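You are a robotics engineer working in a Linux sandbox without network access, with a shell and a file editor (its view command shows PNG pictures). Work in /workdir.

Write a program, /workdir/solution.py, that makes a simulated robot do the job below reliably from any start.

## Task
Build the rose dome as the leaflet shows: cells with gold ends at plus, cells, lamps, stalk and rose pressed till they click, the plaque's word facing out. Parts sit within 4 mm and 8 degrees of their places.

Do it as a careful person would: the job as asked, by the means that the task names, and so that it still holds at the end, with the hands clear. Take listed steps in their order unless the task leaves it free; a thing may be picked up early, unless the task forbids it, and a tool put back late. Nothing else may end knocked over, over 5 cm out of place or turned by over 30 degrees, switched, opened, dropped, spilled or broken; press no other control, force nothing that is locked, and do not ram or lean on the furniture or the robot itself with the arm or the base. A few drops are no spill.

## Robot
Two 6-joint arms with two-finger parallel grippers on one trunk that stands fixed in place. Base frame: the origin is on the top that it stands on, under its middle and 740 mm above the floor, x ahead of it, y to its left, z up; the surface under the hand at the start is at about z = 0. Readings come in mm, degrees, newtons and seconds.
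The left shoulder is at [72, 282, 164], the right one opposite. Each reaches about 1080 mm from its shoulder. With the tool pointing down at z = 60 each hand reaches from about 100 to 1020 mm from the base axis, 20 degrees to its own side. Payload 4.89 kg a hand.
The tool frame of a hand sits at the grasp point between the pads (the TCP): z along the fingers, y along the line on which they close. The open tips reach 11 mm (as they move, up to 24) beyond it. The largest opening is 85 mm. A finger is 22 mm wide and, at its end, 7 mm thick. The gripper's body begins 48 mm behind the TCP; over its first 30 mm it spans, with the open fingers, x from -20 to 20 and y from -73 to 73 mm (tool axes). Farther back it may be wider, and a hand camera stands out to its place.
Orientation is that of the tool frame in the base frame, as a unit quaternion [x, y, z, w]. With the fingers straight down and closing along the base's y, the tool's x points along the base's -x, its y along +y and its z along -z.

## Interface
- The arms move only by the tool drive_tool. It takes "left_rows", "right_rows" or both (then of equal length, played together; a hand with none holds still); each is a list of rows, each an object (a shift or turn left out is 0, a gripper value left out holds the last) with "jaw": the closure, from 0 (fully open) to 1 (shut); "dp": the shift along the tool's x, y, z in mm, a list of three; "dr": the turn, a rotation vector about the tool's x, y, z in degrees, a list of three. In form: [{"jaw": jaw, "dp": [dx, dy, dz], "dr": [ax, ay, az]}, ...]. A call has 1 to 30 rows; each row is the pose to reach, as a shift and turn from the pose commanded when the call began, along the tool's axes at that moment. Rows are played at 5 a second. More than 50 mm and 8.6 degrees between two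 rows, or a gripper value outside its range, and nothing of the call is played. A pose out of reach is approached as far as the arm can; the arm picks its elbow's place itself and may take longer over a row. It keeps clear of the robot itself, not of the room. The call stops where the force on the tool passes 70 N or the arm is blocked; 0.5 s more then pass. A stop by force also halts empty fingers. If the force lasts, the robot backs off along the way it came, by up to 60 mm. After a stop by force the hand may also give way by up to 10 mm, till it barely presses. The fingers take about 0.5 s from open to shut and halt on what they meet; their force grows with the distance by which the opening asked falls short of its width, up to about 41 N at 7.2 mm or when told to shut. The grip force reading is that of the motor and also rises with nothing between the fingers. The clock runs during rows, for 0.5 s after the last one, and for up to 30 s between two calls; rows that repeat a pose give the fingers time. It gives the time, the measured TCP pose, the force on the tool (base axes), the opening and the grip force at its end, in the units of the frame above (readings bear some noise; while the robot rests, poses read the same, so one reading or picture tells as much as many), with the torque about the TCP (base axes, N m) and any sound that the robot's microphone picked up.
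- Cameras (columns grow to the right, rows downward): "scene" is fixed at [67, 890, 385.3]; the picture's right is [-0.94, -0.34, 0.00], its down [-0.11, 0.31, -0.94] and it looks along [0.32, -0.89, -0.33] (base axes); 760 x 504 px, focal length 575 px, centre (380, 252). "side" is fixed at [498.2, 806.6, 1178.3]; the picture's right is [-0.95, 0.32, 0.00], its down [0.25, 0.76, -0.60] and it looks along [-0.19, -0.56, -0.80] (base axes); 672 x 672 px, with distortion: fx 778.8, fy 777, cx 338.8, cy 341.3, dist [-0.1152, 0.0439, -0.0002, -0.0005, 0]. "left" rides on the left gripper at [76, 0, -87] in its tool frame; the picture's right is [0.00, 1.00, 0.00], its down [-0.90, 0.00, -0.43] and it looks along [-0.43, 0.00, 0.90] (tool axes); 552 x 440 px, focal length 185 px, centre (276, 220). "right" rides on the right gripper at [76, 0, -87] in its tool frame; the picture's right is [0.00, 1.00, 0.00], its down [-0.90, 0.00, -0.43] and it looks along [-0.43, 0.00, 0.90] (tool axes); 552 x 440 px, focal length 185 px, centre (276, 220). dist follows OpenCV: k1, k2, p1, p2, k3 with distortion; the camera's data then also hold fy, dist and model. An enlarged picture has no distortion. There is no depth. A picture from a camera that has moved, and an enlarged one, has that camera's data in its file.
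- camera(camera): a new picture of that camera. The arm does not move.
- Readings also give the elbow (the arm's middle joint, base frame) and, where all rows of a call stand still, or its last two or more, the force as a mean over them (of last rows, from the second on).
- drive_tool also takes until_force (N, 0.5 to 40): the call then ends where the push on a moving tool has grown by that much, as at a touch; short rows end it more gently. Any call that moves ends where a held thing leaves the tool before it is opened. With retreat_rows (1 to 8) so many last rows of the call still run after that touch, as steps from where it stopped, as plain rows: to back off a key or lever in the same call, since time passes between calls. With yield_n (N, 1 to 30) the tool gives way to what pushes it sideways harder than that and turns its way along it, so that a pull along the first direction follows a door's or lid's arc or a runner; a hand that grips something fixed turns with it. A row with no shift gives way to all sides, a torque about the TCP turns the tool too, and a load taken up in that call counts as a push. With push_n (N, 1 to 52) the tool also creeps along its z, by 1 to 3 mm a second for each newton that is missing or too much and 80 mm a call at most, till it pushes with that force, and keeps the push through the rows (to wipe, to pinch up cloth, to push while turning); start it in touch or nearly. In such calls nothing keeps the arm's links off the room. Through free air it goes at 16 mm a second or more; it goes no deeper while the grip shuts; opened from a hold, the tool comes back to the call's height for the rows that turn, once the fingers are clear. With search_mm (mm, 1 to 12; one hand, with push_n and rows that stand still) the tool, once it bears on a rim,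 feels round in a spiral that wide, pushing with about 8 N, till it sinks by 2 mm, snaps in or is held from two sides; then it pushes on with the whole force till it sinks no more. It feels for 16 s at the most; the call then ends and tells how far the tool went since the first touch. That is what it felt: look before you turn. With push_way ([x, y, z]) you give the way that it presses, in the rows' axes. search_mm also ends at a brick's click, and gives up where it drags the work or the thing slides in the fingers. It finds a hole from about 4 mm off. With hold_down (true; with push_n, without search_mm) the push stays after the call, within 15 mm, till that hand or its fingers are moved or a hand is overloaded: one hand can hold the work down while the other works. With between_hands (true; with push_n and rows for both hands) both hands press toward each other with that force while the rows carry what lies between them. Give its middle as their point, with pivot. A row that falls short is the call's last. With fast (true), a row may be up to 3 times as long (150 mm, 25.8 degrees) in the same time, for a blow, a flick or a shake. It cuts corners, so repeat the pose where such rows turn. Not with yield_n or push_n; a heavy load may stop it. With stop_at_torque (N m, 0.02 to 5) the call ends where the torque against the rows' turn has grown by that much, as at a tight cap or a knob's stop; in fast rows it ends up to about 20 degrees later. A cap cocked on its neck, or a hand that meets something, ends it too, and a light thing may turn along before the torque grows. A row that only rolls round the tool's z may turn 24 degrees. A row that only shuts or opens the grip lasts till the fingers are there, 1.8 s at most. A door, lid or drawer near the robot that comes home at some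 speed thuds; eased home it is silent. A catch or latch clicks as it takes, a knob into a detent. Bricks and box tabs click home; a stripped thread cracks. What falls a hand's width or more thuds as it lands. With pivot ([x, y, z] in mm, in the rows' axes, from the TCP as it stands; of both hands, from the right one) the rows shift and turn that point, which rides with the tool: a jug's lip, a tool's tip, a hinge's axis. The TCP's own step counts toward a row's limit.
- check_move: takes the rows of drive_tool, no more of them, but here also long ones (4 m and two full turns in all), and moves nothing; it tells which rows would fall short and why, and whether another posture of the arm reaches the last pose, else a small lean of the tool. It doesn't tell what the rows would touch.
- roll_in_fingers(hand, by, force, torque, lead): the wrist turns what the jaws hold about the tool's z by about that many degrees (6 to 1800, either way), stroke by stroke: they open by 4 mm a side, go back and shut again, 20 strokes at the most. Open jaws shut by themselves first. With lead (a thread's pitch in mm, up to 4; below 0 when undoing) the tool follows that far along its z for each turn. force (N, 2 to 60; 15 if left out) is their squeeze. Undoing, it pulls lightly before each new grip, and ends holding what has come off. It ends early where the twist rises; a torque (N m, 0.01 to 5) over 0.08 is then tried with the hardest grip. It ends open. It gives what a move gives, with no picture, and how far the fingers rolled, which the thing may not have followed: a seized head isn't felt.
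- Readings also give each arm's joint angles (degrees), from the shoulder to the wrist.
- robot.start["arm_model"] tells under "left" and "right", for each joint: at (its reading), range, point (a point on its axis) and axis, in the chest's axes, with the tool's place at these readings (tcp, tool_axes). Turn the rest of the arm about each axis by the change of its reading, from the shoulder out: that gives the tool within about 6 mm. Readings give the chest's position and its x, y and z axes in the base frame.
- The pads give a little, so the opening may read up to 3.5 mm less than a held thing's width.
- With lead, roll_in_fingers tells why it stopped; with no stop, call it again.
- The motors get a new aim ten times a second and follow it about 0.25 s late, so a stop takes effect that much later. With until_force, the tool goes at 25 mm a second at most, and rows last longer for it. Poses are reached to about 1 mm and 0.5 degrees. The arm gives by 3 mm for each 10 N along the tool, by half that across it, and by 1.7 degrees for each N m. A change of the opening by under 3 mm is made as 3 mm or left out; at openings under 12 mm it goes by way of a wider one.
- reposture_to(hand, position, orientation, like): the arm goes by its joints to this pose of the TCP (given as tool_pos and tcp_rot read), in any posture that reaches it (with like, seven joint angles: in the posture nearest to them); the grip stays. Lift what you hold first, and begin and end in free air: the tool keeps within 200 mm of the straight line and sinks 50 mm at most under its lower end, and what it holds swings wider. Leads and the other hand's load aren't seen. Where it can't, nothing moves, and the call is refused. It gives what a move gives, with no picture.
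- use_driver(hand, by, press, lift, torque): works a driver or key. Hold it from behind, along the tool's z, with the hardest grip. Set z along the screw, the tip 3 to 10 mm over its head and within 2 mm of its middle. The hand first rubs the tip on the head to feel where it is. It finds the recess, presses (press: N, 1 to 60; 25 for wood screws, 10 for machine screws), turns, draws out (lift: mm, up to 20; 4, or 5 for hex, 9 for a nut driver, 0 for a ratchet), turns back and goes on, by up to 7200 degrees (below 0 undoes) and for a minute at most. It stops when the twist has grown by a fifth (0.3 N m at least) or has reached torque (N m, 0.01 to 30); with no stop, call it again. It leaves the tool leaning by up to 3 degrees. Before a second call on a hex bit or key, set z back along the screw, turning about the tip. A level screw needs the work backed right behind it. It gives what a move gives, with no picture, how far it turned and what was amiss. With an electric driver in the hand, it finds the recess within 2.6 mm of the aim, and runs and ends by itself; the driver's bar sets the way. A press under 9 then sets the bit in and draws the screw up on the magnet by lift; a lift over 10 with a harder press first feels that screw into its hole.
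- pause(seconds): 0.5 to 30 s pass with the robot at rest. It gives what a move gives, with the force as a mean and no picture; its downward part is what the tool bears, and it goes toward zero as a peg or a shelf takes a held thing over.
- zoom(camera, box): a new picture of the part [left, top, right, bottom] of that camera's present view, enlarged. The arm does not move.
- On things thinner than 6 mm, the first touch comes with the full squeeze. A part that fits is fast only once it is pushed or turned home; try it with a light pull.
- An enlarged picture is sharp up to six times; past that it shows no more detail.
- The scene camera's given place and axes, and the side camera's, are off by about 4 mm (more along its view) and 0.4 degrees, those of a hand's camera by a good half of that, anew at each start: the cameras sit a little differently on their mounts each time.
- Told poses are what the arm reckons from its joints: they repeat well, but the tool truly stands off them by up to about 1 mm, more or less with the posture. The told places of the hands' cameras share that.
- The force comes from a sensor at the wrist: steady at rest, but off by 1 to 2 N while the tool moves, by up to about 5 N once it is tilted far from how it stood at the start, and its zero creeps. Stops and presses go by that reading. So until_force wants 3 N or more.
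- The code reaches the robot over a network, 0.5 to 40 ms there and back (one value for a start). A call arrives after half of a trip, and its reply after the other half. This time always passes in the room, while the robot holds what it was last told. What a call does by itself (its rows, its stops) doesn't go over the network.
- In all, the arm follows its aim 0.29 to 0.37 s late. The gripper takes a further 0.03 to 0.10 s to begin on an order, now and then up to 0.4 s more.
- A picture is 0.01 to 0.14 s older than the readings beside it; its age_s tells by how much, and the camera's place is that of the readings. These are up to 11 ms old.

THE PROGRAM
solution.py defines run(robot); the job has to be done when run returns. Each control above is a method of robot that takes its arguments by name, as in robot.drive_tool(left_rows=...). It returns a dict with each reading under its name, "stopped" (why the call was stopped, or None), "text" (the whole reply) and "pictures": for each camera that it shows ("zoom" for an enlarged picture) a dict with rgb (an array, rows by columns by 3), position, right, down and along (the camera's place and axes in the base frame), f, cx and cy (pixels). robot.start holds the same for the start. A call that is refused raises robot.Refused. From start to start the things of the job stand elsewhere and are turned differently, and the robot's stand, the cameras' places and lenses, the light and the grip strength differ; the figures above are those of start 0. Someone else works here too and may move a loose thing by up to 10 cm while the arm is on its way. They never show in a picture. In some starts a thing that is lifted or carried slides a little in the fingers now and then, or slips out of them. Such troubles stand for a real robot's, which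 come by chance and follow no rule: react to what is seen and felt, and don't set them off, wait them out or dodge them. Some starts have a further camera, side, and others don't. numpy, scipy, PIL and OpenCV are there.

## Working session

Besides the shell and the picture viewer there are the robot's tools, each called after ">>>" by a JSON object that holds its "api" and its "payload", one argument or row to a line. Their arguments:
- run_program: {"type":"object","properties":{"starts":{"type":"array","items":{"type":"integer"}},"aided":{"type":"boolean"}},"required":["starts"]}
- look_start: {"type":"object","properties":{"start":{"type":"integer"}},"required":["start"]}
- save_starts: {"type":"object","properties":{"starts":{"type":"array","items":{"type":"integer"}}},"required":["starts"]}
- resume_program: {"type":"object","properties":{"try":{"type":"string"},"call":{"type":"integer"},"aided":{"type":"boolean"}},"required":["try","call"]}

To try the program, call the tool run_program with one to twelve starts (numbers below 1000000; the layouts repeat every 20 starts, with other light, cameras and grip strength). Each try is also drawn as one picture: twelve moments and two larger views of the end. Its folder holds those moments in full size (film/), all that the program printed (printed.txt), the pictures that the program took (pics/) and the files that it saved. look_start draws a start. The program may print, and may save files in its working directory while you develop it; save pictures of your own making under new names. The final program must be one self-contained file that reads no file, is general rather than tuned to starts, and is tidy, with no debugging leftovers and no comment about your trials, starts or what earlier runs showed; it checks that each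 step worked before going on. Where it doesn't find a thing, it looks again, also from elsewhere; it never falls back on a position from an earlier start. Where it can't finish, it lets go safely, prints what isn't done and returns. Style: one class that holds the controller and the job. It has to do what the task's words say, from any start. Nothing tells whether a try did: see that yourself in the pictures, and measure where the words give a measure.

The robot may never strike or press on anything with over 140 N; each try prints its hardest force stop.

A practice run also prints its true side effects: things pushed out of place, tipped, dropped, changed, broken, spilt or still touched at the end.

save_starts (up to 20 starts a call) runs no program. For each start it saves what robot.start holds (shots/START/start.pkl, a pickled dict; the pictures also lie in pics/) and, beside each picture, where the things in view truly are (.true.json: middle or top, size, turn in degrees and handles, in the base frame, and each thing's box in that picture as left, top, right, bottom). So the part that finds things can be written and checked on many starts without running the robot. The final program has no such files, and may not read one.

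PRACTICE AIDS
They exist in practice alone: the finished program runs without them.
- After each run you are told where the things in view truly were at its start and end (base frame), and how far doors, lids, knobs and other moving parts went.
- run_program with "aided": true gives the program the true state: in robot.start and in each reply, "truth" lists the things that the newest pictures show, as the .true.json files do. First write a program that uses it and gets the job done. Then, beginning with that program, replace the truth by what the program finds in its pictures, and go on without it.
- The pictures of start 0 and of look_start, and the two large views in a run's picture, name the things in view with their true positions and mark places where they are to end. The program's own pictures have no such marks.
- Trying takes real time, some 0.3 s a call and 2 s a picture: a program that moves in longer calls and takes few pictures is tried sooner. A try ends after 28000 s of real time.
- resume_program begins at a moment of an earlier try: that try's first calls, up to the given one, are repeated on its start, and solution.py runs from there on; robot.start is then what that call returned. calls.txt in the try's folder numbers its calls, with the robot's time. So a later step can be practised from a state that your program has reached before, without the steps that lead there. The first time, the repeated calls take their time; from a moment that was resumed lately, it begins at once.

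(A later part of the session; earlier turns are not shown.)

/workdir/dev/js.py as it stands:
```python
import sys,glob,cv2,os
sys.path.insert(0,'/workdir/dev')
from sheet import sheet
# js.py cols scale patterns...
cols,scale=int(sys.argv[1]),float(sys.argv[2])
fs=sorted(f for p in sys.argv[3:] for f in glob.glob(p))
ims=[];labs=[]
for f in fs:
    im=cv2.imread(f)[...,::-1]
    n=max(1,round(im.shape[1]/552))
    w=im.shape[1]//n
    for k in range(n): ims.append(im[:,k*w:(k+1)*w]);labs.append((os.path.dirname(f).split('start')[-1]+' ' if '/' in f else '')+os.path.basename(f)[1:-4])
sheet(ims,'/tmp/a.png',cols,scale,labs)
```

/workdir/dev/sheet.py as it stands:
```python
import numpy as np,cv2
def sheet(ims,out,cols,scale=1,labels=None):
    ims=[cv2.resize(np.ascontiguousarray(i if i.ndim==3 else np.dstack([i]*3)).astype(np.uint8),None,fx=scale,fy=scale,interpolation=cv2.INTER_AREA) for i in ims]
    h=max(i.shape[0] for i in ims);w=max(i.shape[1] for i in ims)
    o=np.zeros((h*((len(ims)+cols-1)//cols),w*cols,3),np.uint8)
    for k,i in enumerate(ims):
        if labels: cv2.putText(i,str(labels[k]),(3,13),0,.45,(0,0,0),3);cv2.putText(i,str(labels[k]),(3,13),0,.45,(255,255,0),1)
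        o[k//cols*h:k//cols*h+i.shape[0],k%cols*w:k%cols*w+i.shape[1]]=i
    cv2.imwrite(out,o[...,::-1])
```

```bash
cd /workdir && awk '/fetch rose/{f=1} /fetch plaque/{f=0} f' runs/032_start51/log.txt | grep -v "check:" | cut -c1-170; grep -h "went_in\|feel\|in_place" runs/032_start{46,47,51}/log.txt | cut -c1-150 | grep -v "in_place \(cell\|deck\)"; python3 dev/js.py 5 0.6 'runs/032_start51/v*rose*'
```

```text
#396 t537 r613 fetch rose
#402 t541 r619 update_things right 
  -> dome[ 414 -172  161]0.78 rose[ 199 -186   38]0.86 plaque[ 232 -281   27]0.93
  #411 examine rose sup 0.21 moved [-1.5  0.6  5. ] [-0.   0.  -4.1] [ 199.4 -187.7   34.7] err [-43.6  28.3  -0.3] tilt 0.0/180
  #411 examine rose sup 0.22 moved [-0.1  0.   0.4] [-0. -0. -1.] [ 199.5 -187.7   35.8] err [-43.5  28.3   0.8] tilt 0.0/180
  !! fetch the rose is not where it seemed to be
#411 t554 r630 recover rose
#413 t558 r633 fetch rose
#419 t563 r638 update_things right 
  -> dome[ 414 -172  161]0.77 rose[ 245 -218   37]0.78 plaque[ 232 -281   27]0.90
  #428 examine rose sup 0.49 moved [  2.    1.  -23.3] [ 0.2  0.2 10.7] [ 244.  -216.     5.6] err [  1.    0.  -29.4] tilt 0.2/180
  #428 examine rose sup 0.5 moved [ 0.1  0.1 -0.1] [ 0.1 -0.  -1.1] [ 244.1 -216.     4.3] err [  1.1   0.  -30.7] tilt 0.4/180
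#428 t576 r650 direct_grasp right rose  
  -> price 0.2 open 62 tilt 0 az 45
#430 t576 r654 pick right rose 
    #432 r [ 244.3 -215.9   73.3] F [-0.9  0.  -0.4] w 62.4 0.0  
  #433 pick rose sup 0.57 moved [-0.1 -0.4 -0. ] [0. 0. 0.] [ 243.9 -216.4    4.3] err [  0.9  -0.4 -30.7] tilt 0.4/180
    #434 r [ 244.2 -216.5   47. ] F [-0.4 -0.9 -1.3] w 62.4 0.1  
    #435 r [ 244.3 -216.4   28.3] F [-0.6  0.2 -1.1] w 62.4 0.1  
    #436 r [ 244.6 -216.3   29.4] F [-0.9 -1.6  2.7] w 49.6 20.0  
    #437 r [ 243.8 -216.4   68.6] F [-0.6 -0.8 -1.9] w 49.6 20.1  
#437 t589 r665 insert right 
    #440 r [385.9  33.7 236.9] F [-0.2 -1.  -1.8] w 49.6 20.0  
  #441 refit_base base sup 0.92 moved [0.5 0.  0. ] [-0. -0.  0.] [399.6  34.9  15. ] err [ 0.6 -0.1 -0. ] tilt 0.0/0 dyaw -0.1
    #443 r [386.2  33.8 167.6] F [-0.5 -0.1 -1.4] w 49.6 19.7  
  #444 refit_base base sup 0.9 moved [-0.1  0.2  0. ] [ 0.  -0.   0.4] [399.4  34.8  15. ] err [ 0.4 -0.2 -0. ] tilt 0.0/0 dyaw 0.2
  #445 check_grip rose sup 0.33 moved [-0.6  0.1 -0.3] [0.  0.3 0. ] [386.3  33.5 142.8] err [  0.3  -0.5 -30.2] tilt 0.3/179
    #446 r [385.3  33.8 167.6] F [-0.6 -0.2 -1.2] w 49.6 19.1  
    #447 r [385.4  33.8 151.1] F [ 0.   0.2 -1.3] w 49.6 19.6  
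    #448 r [385.4  33.9 133.8] F [ 0.3  0.2 -1.2] w 49.6 19.6  
    #449 r [385.6  33.9 131.6] F [ 0.4  0.2 -0.9] w 49.6 19.1  
    #450 r [385.6  34.  129.8] F [ 0.4 -0.1 -1.3] w 49.6 19.3  
    #451 r [385.7  34.1 127.9] F [ 0.2 -0.1 -1.3] w 49.6 19.2  
    #452 r [385.6  34.  126. ] F [ 0.3  0.1 -1. ] w 49.6 19.2  
    #453 r [385.6  33.8 123.8] F [-0.3 -0.4 -1.2] w 49.6 19.0  
    #454 r [385.6  33.9 121.9] F [-0.1  0.  -1.4] w 49.6 19.3  
    #455 r [385.5  34.  120.3] F [ 0.  -0.8 -1.5] w 49.6 19.9  
  #456 check_grip rose sup 0.31 moved [-0.2  0.1 -0.1] [0.  0.2 0. ] [385.6  33.6  95.5] err [  0.6  -0.4 -29.5] tilt 0.5/179
  went_in rose touch -3.01 end [ -0.4  -0.2 -16.4] F -1.5  True
#456 t612 r688 let_go right 62
    #457 r [385.5  34.  120.3] F [ 0.1 -0.6 -1.2] w 49.6 19.6  
    #458 r [385.6  34.  120.3] F [-0.8 -0.1 -1.3] w 62.4 0.0  
    #459 r [385.5  33.6 165.1] F [-0.1  0.  -2.3] w 62.4 0.1  
#459 t616 r692 secure rose
  #460 refit_base base sup 0.87 moved [-0.1  0.1  0. ] [ 0. -0. -0.] [399.4  34.8  15. ] err [ 0.4 -0.2 -0. ] tilt 0.0/0 dyaw 0.2
  #461 in_place rose sup 0.02 moved [-0.2 -0.1  0. ] [ 0. -0.  0.] [386.   34.1 116. ] err [49.  -2.9 68. ] tilt 0.0/73
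#467 t621 r699 update_things right 
  -> dome[ 414 -172  161]0.78 plaque[ 233 -282   27]0.92
  #471 refit_base base sup 0.75 moved [ 0.2 -0.4  0. ] [-0.  -0.  -0.4] [399.8  34.9  15. ] err [ 0.8 -0.1 -0. ] tilt 0.0/0 dyaw -0.2
  #472 in_place rose sup 0.0 moved [-0. -0. -0.] [ 0. -0. -0.] [386.3  34.4 116. ] err [49.3 -2.6 68. ] tilt 0.0/73
#478 t629 r708 update_things right 
  -> dome[ 415 -173  159]0.59 plaque[ 233 -283   26]0.93
  #482 refit_base base sup 0.78 moved [-0.2 -0.1  0. ] [-0. -0.  0.] [399.9  34.7  15. ] err [ 0.9 -0.3 -0. ] tilt 0.0/0 dyaw -0.1
  #483 in_place rose sup 0.01 moved [-0. -0. -0.] [ 0. -0. -0.] [386.4  34.3 116. ] err [49.4 -2.7 68. ] tilt 0.0/73
  !! secure the rose has not stayed in its place
#483 t632 r712 recover rose
#483 t632 r712 fetch rose
#491 t640 r719 update_things left 
  -> dome[ 415 -173  159]0.59 plaque[ 233 -283   26]0.93
#499 t646 r724 update_things right 
  -> dome[ 414 -172  161]0.78 plaque[ 233 -282   27]0.93
#499 t646 r724 search_base rose
  #511 search_base rose sup 0.05 moved [1.2 0.9 0.2] [ 0.5 -1.3 -0. ] [385.7  34.9 115.1] err [48.7 -2.1 67.1] tilt 1.4/73
  #520 examine rose sup 0.59 moved [ 0.  -0.2 -0.3] [-0.5  0.4  0. ] [338.   38.1  48.7] err [1.  1.1 0.7] tilt 72.3/73
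  #520 examine rose sup 0.57 moved [-0.1  0.  -0.1] [ 0.3  0.9 -0.2] [337.8  38.3  49.3] err [0.8 1.3 1.3] tilt 70.9/73
#520 t673 r743 direct_grasp left rose  
#520 t673 r743 direct_grasp right rose  
#520 t673 r744 direct_grasp left rose  6
  -> price 4.9 open 57 tilt 37 az 18
#522 t673 r745 pick left rose 
    #524 l [354.2  80.  101.5] F [-0.7 -0.2 -0.4] w 56.8 0.1  
    #525 l [354.2  80.  101.5] F [-1.2 -0.4 -0.2] w 56.8 0.1  
  #526 pick rose sup 0.65 moved [-0.5 -0.4 -1.4] [-0.4  0.1  0.1] [337.   37.1  48.7] err [-0.   0.1  0.7] tilt 72.4/73
    #527 l [349.2  62.9  79.7] F [-1.1 -0.3 -0.2] w 56.8 0.1  
    #528 l [347.   52.8  65.8] F [-1.2 -0.2 -0.4] w 56.8 0.1  
    #529 l [347.1  52.9  65.6] F [-1.5  0.   2. ] w 49.1 15.6  
    #530 l [346.6  52.9 105.1] F [-0.7 -0.3 -0.9] w 49.1 15.3  
#530 t690 r756 insert left 
    #533 l [376.3  40.  234.8] F [-1.5  0.1 -0.7] w 49.1 15.6  
  #534 refit_base base sup 0.91 moved [ 0.7 -1.3  0. ] [-0.  -0.  -0.2] [401.1  35.4  15. ] err [ 2.1  0.4 -0. ] tilt 0.0/0 dyaw -0.3
    #536 l [376.6  39.7 164.7] F [-1.8 -0.2 -0.5] w 49.1 15.7  
  #537 refit_base base sup 0.77 moved [ 0.1  0.7 -0. ] [ 0. -0.  0.] [400.5  35.5  15. ] err [ 1.5  0.5 -0. ] tilt 0.0/0 dyaw -0.3
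  #538 check_grip rose sup 0.57 moved [-0.2  0.9 -0. ] [-0.6 -0.5  0.6] [388.1  34.8 142.7] err [0.1 0.8 0.7] tilt 0.6/0
    #539 l [376.7  39.8 164.7] F [-1.  -0.2 -0.7] w 49.1 14.7  
    #540 l [376.5  39.9 148.6] F [-1.4  0.2 -0.5] w 49.1 15.3  
    #541 l [376.4  39.8 140. ] F [-1.9 -0.5 -0.7] w 49.1 15.2  TOUCH
    #542 l [377.   39.7 140. ] F [-1.3 -0.1  4. ] w 49.1 15.5  
    #543 l [377.1  39.4 139.6] F [-1.6  0.1  5.6] w 49.1 14.8  
    #544 l [377.3  39.8 138.3] F [-1.3 -0.5  7.2] w 49.1 15.2  
    #545 l [377.6  39.6 135.1] F [-1.8  0.3  5.5] w 49.1 15.6 snap 
  went_in rose touch 5.78 end [ 1.5 -0.8  0.9] F 5.5 click True
#545 t707 r779 let_go left 62
    #546 l [376.7  39.4 135.3] F [-1.8 -0.3  1.7] w 49.1 15.3  
    #547 l [376.9  39.7 133.7] F [-1.7  0.  -0.4] w 62.0 0.1  
    #548 l [349.1  55.7 165.3] F [-1.1 -0.2 -0.8] w 62.0 0.1  
#548 t712 r783 secure rose
  #549 refit_base base sup 0.75 moved [-0.3 -0.3 -0. ] [ 0.  -0.  -0.2] [400.8  35.2  15. ] err [ 1.8  0.2 -0. ] tilt 0.0/0 dyaw -0.5
  #550 in_place rose sup 0.67 moved [-1.5 -2.3  0.3] [-0.9  0.5 -0.1] [389.2  33.7 112.3] err [1.2 0.7 0.3] tilt 1.1/1
  feel 4s [[0.0, -0.3, -7.3]] it sank and bears again, or is held from two sides; the comm
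  went_in cell touch 13.12 end [ 0.1 -1.1  5.3] F 0.1  True
  went_in cell touch 6.17 end [0.4 0.3 6.2] F -0.1  True
  went_in deck touch -0.03 end [ 0.8  0.8 -0. ] F 0.5  True
  feel 5s [[-3.0, 0.1, -5.6]] it sank and bears again, or is held from two sides; the comm
  went_in lamp touch 10.79 end [-1.8 -0.1  0.1] F 11.6 click True
  #246 in_place lamp sup 0.69 moved [-0.6  0.1  0. ] [ 0.8 -0.   0. ] [254.4  -6.1  34.5] err [ 1.4 -1.1 -0.5] tilt 0.8/1
  feel 17s [[2.4, -4.5, -8.5]] None
  went_in lamp touch 10.2 end [ 3.9 -3.5  2.7] F 48.5  True
  #301 in_place lamp sup 0.71 moved [-1.3  0.  -0.7] [-0.1  0.1  0. ] [327.7   1.4  37.8] err [0.7 0.4 0.8] tilt 0.2/1
  went_in stalk touch 6.42 end [ 0.4  0.7 -1.4] F 48.8  True
  #368 in_place stalk sup 0.19 moved [-0.4 -0.2  0.1] [-0.4  0.3  0. ] [291.4  -3.7  62.1] err [-1.6 -1.7  3.1] tilt 0.6/2
  feel 4s [[-0.4, 1.6, -8.1]] it sank and bears again, or is held from two sides; the comm
  went_in cell touch 13.76 end [0.1 1.9 5.9] F 1.1  True
  feel 4s [[0.3, 0.9, -8.2]] it sank and bears again, or is held from two sides; the comm
  went_in cell touch 13.32 end [0.4 1.1 4.3] F 1.0  True
  went_in deck touch 0.18 end [-0.3  0.4  0.2] F 0.8  True
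  feel 17s [[1.1, -3.5, -6.6]] None
  went_in lamp touch 8.89 end [ 0.7 -4.  -1.5] F 20.7 click True
  #242 in_place lamp sup 0.63 moved [-1.8 -1.2 -0. ] [ 0.6 -0.6  0. ] [278.7 -28.5  34.5] err [ 0.7  0.5 -0.5] tilt 0.8/2
  feel 17s [[2.3, -5.0, -7.2]] it sank and bears again, or is held from two sides; the comm
  went_in lamp touch 9.74 end [ 4.2 -7.4  0.2] F 46.6  True
  #300 in_place lamp sup 0.08 moved [ 1.9 -1.4  0.8] [ 0.   0.2 -0. ] [311.7  31.3  39.3] err [36.7 63.3  4.3] tilt 0.2/1
  #311 in_place lamp sup 0.28 moved [ 1.1  2.9 -0.7] [ 0.2 -0.1 -0. ] [305.8  33.7  37.8] err [30.8 65.7  2.8] tilt 0.2/1
  #322 in_place lamp sup 0.26 moved [ 1.   3.  -0.7] [ 0.2 -0.1  0. ] [305.6  34.   37.8] err [30.6 66.   2.8] tilt 0.2/1
  went_in cell touch 4.84 end [ 0.5 -0.5  4.8] F -0.8  True
  went_in cell touch 4.87 end [ 0.3 -0.5  4.9] F -0.5  True
  went_in deck touch -0.43 end [ 1.   0.  -0.4] F 0.9  True
  feel 4s [[0.0, -1.1, -5.7]] it sank and bears again, or is held from two sides; the comm
  went_in lamp touch 9.79 end [-1.1 -1.1  1.1] F 24.4 click True
  #247 in_place lamp sup 0.53 moved [-2.  -0.1  0.4] [ 0.  -0.7 -0.3] [387.6  -3.5  34.9] err [ 0.6 -2.5 -1.1] tilt 0.7/1
  feel 5s [[-2.4, -0.8, -5.7]] it sank and bears again, or is held from two sides; the comm
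  went_in lamp touch 9.49 end [-2.4 -0.9  1.8] F 45.9  True
  #299 in_place lamp sup 0.68 moved [ 0.8  1.9 -1.8] [-0.  -0.2  0.1] [385.1  71.1  36.7] err [ 1.1  1.1 -0.3] tilt 0.2/2
  feel 5s [[-2.0, 1.2, -6.7]] it sank and bears again, or is held from two sides; the comm
  went_in stalk touch 9.86 end [-0.4  0.2 -0.4] F 10.3 click True
  #354 in_place stalk sup 0.2 moved [ 0.2 -0.4  0. ] [ 0.  -0.4  0. ] [386.4  34.   58. ] err [1.4 0.  0. ] tilt 0.4/1
  went_in collar touch 1.19 end [0.4 0.2 1.2] F 0.1  True
  #396 in_place collar sup 0.37 moved [-0.  -0.5  0. ] [ 0.1 -0.4  1.2] [386.6  33.9  63. ] err [ 0.6 -0.1  0. ] tilt 0.4/1 dyaw -0.0
  went_in rose touch -3.01 end [ -0.4  -0.2 -16.4] F -1.5  True
  #461 in_place rose sup 0.02 moved [-0.2 -0.1  0. ] [ 0. -0.  0.] [386.   34.1 116. ] err [49.  -2.9 68. ] tilt 0.0/73
  #472 in_place rose sup 0.0 moved [-0. -0. -0.] [ 0. -0. -0.] [386.3  34.4 116. ] err [49.3 -2.6 68. ] tilt 0.0/73
  #483 in_place rose sup 0.01 moved [-0. -0. -0.] [ 0. -0. -0.] [386.4  34.3 116. ] err [49.4 -2.7 68. ] tilt 0.0/73
  went_in rose touch 5.78 end [ 1.5 -0.8  0.9] F 5.5 click True
  #550 in_place rose sup 0.67 moved [-1.5 -2.3  0.3] [-0.9  0.5 -0.1] [389.2  33.7 112.3] err [1.2 0.7 0.3] tilt 1.1/1
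  went_in plaque touch 0.4 end [-0.8  0.1  0.4] F -1.0  True
  #600 in_place plaque sup 0.73 moved [-0.9 -1.3 -0. ] [ 0.1  0.4 -3.1] [470.8  35.5  19.9] err [ 0.8 -0.5 -0.1] tilt 0.4/8 dyaw -3.7
  went_in dome touch 1.49 end [ 1.1 -1.1  1.5] F -0.9  True
  #642 in_place dome sup 0.82 moved [-1.8 -1.   0.1] [0.2 0.1 0.3] [384.1  32.9 104.1] err [ 0.1 -0.1  0.1] tilt 0.3/0
```

View /tmp/a.png

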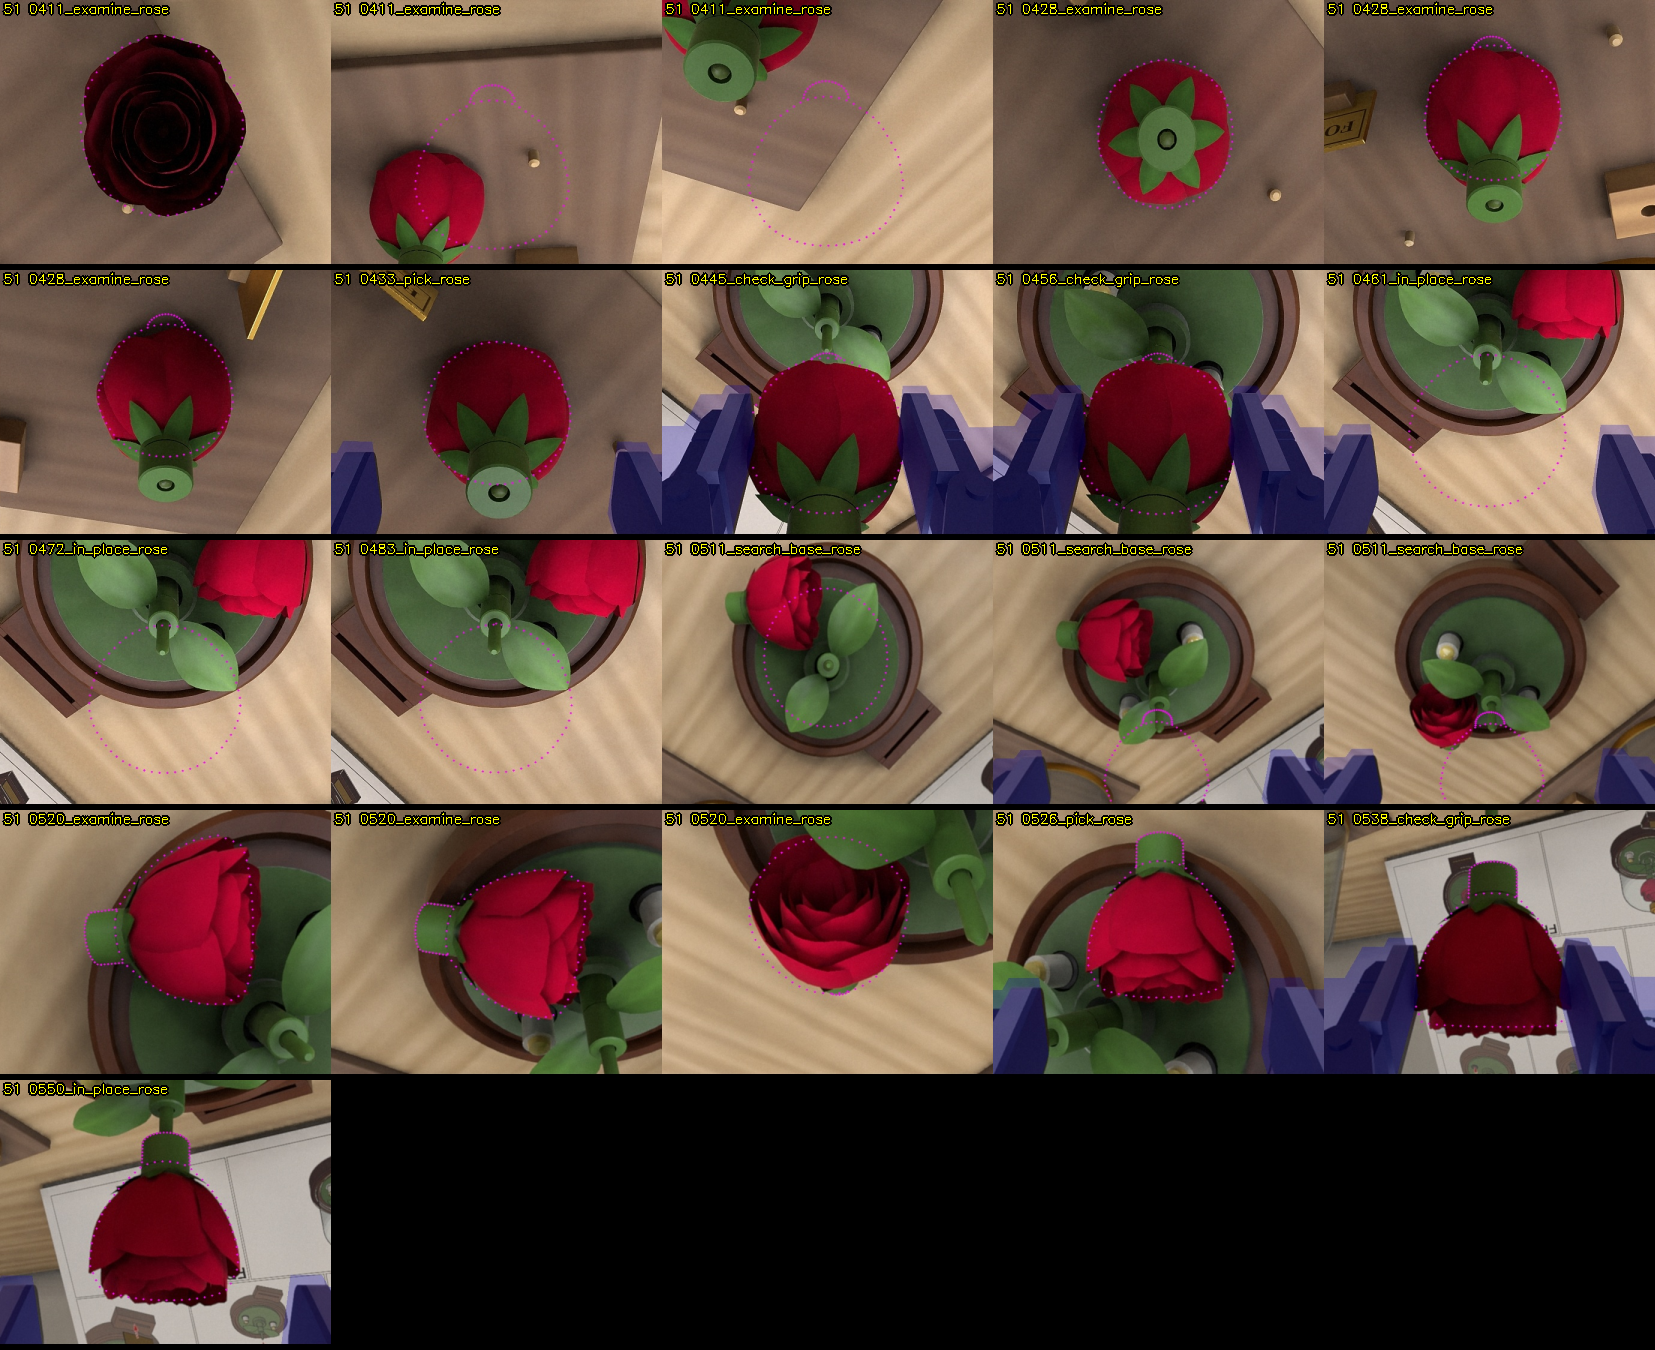

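```bash
cd /workdir && awk '/pick right plaque/{f=1} /fetch dome/{f=0} f' runs/032_start51/log.txt | grep -v "check:" | cut -c1-170; grep -B2 "pick right plaque" runs/032_start51/log.txt; python3 dev/js.py 3 0.8 'runs/032_start51/v*grip_plaque*' 'runs/032_start51/v*place_plaque*' 'runs/032_start51/v0641*'; grep -n "fetch lamp" -A200 runs/032_start51/log.txt | grep -E "#2[89][0-9] l|#30[0-9] l" | cut -c1-120
```

```text
#576 t746 r808 pick right plaque 
    #578 r [ 231.5 -258.7   89.3] F [-0.1  0.6 -1.5] w 13.6 0.1  
  #579 pick plaque sup 0.96 moved [0.2 0.2 0. ] [-0.1 -0.  -0.5] [ 234.  -282.2   21.3] err [ 1.  -0.2 -0.7] tilt 0.2/0 dyaw -0.3
    #580 r [ 232.9 -268.3   63.9] F [ 1.4  0.8 -1.4] w 13.6 0.1  
    #581 r [ 233.  -274.2   47.6] F [ 0.4  0.7 -0.8] w 13.6 0.0  
    #582 r [ 232.9 -274.2   47.6] F [-0.4  1.  -1. ] w 2.0 33.4  
    #583 r [ 232.6 -274.2   86.8] F [-0.4  0.9 -2. ] w 2.0 33.2  
#583 t758 r816 insert right 
    #586 r [403.6 -75.3 237.4] F [ 0.  -0.9 -1.9] w 2.0 33.1  
    #587 r [472.2  29.2 146.7] F [-0.6 -1.  -0.6] w 2.0 33.3  
  #588 refit_base base sup 0.79 moved [-0.7  0.4  0. ] [-0.   0.   0.3] [400.4  34.6  15. ] err [ 1.4 -0.4 -0. ] tilt 0.0/0 dyaw -0.2
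    #590 r [472.4  29.5  76.4] F [-0.1 -0.8 -1.2] w 2.0 33.6  
  #591 refit_base base sup 0.73 moved [ 0.   0.1 -0. ] [-0.   0.  -0.2] [400.4  34.6  15. ] err [ 1.4 -0.4 -0. ] tilt 0.0/0 dyaw -0.3
  #592 check_grip plaque sup 0.94 moved [-0.7  0.2 -0.3] [0.2 0.3 0.1] [472.6  36.9  50.4] err [ 0.6 -1.1  0.4] tilt 0.4/1 dyaw -0.6
    #593 r [472.5  28.4  76.4] F [-0.2 -0.7 -1.2] w 2.0 33.2  
    #594 r [472.7  28.7  59. ] F [-0.5 -0.7 -1.7] w 2.0 33.7  
    #595 r [472.4  28.2  46.1] F [-0.4 -1.8 -1. ] w 2.0 32.9  TOUCH
  went_in plaque touch 0.4 end [-0.8  0.1  0.4] F -1.0  True
#595 t776 r838 let_go right 6
    #596 r [472.4  28.2  46.1] F [-0.4 -2.  -1.1] w 2.0 33.3  
    #597 r [472.   28.1  46.4] F [ 0.1 -1.  -1.2] w 5.2 0.1  
    #598 r [472.9  12.3  88.4] F [-0.6 -0.6 -1.4] w 5.2 0.0  
#598 t781 r844 secure plaque
  #599 refit_base base sup 0.77 moved [ 0.1  3.3 -0. ] [-0.   0.  -0.3] [397.1  34.5  15. ] err [ 1.1 -0.5 -0. ] tilt 0.0/0 dyaw -0.6
  #600 in_place plaque sup 0.73 moved [-0.9 -1.3 -0. ] [ 0.1  0.4 -3.1] [470.8  35.5  19.9] err [ 0.8 -0.5 -0.1] tilt 0.4/8 dyaw -3.7
#574 t746 r807 direct_grasp right plaque  
  -> price 1.9 open 14 tilt 20 az -86
#576 t746 r808 pick right plaque 
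192-    #280 l [371.3  79.2  85.8] F [-0.6 -0.2 -0.2] w 14.0 40.0  
193-    #281 l [371.4  78.9  66. ] F [-0.9 -0.2 -0.3] w 14.0 39.9  
194-    #282 l [371.5  79.2  62.2] F [-1.1  0.1  0.5] w 14.0 39.5  TOUCH
195-    #283 l [369.1  78.4  56.4] F [-0.4 -0.1  0.5] w 14.0 40.1  stopped in row 3 (left hand): it sank and bears again
197-    #284 l [369.   78.5  56.3] F [-1.4  0.3  5. ] w 14.0 40.1  
198-    #285 l [368.9  78.5  56.2] F [-2.1  1.  10. ] w 14.0 39.9  
199-    #286 l [368.8  78.4  54.6] F [-2.2  1.1 11.1] w 14.0 39.6  
200-    #287 l [368.8  78.4  54.1] F [-2.7  1.7 13.4] w 14.0 40.7  
201-    #288 l [368.8  78.6  54.1] F [-3.6  2.4 19.7] w 14.0 40.5  
202-    #289 l [368.8  78.6  54. ] F [-3.8  2.6 24.9] w 14.0 39.5  
203-    #290 l [368.7  78.6  53.9] F [-4.1  2.6 30.1] w 14.0 39.6  
204-    #291 l [368.7  78.6  53.9] F [-4.5  2.9 35.6] w 14.0 39.7  
205-    #292 l [368.7  78.6  53.8] F [-5.1  3.5 40.6] w 14.0 39.6  
206-    #293 l [368.7  78.6  53.7] F [-5.2  3.5 45.9] w 14.0 39.5  
210-    #295 l [369.2  78.3  54.2] F [-0.5  0.2  6. ] w 14.0 39.5  
211-    #296 l [369.3  78.3  54.2] F [-0.5 -0.1 -0.4] w 22.4 0.0  
212-    #297 l [346.9  90.3  89.5] F [-0.5 -0.5 -0.8] w 22.4 0.1  
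217-    #301 l [387.3  70.6  94.6] F [-0.3  0.3  0.2] w 0.0 32.1  
218-    #302 l [387.2  69.9  74.9] F [ 0.7 -0.7  1.3] w 0.0 32.5  TOUCH
219-    #303 l [387.3  70.3  74.8] F [-0.4 -0.2  5.4] w 0.0 32.0  
220-    #304 l [388.   69.8  74.9] F [-0.9 -0.5 10.3] w 0.0 32.4  
221-    #305 l [387.3  70.2  73.1] F [-0.3 -0.5 11.4] w 0.0 29.0 snap 
222-    #306 l [386.9  70.5 117.9] F [ 0.1 -0.4 -0.6] w 0.0 32.7  
```

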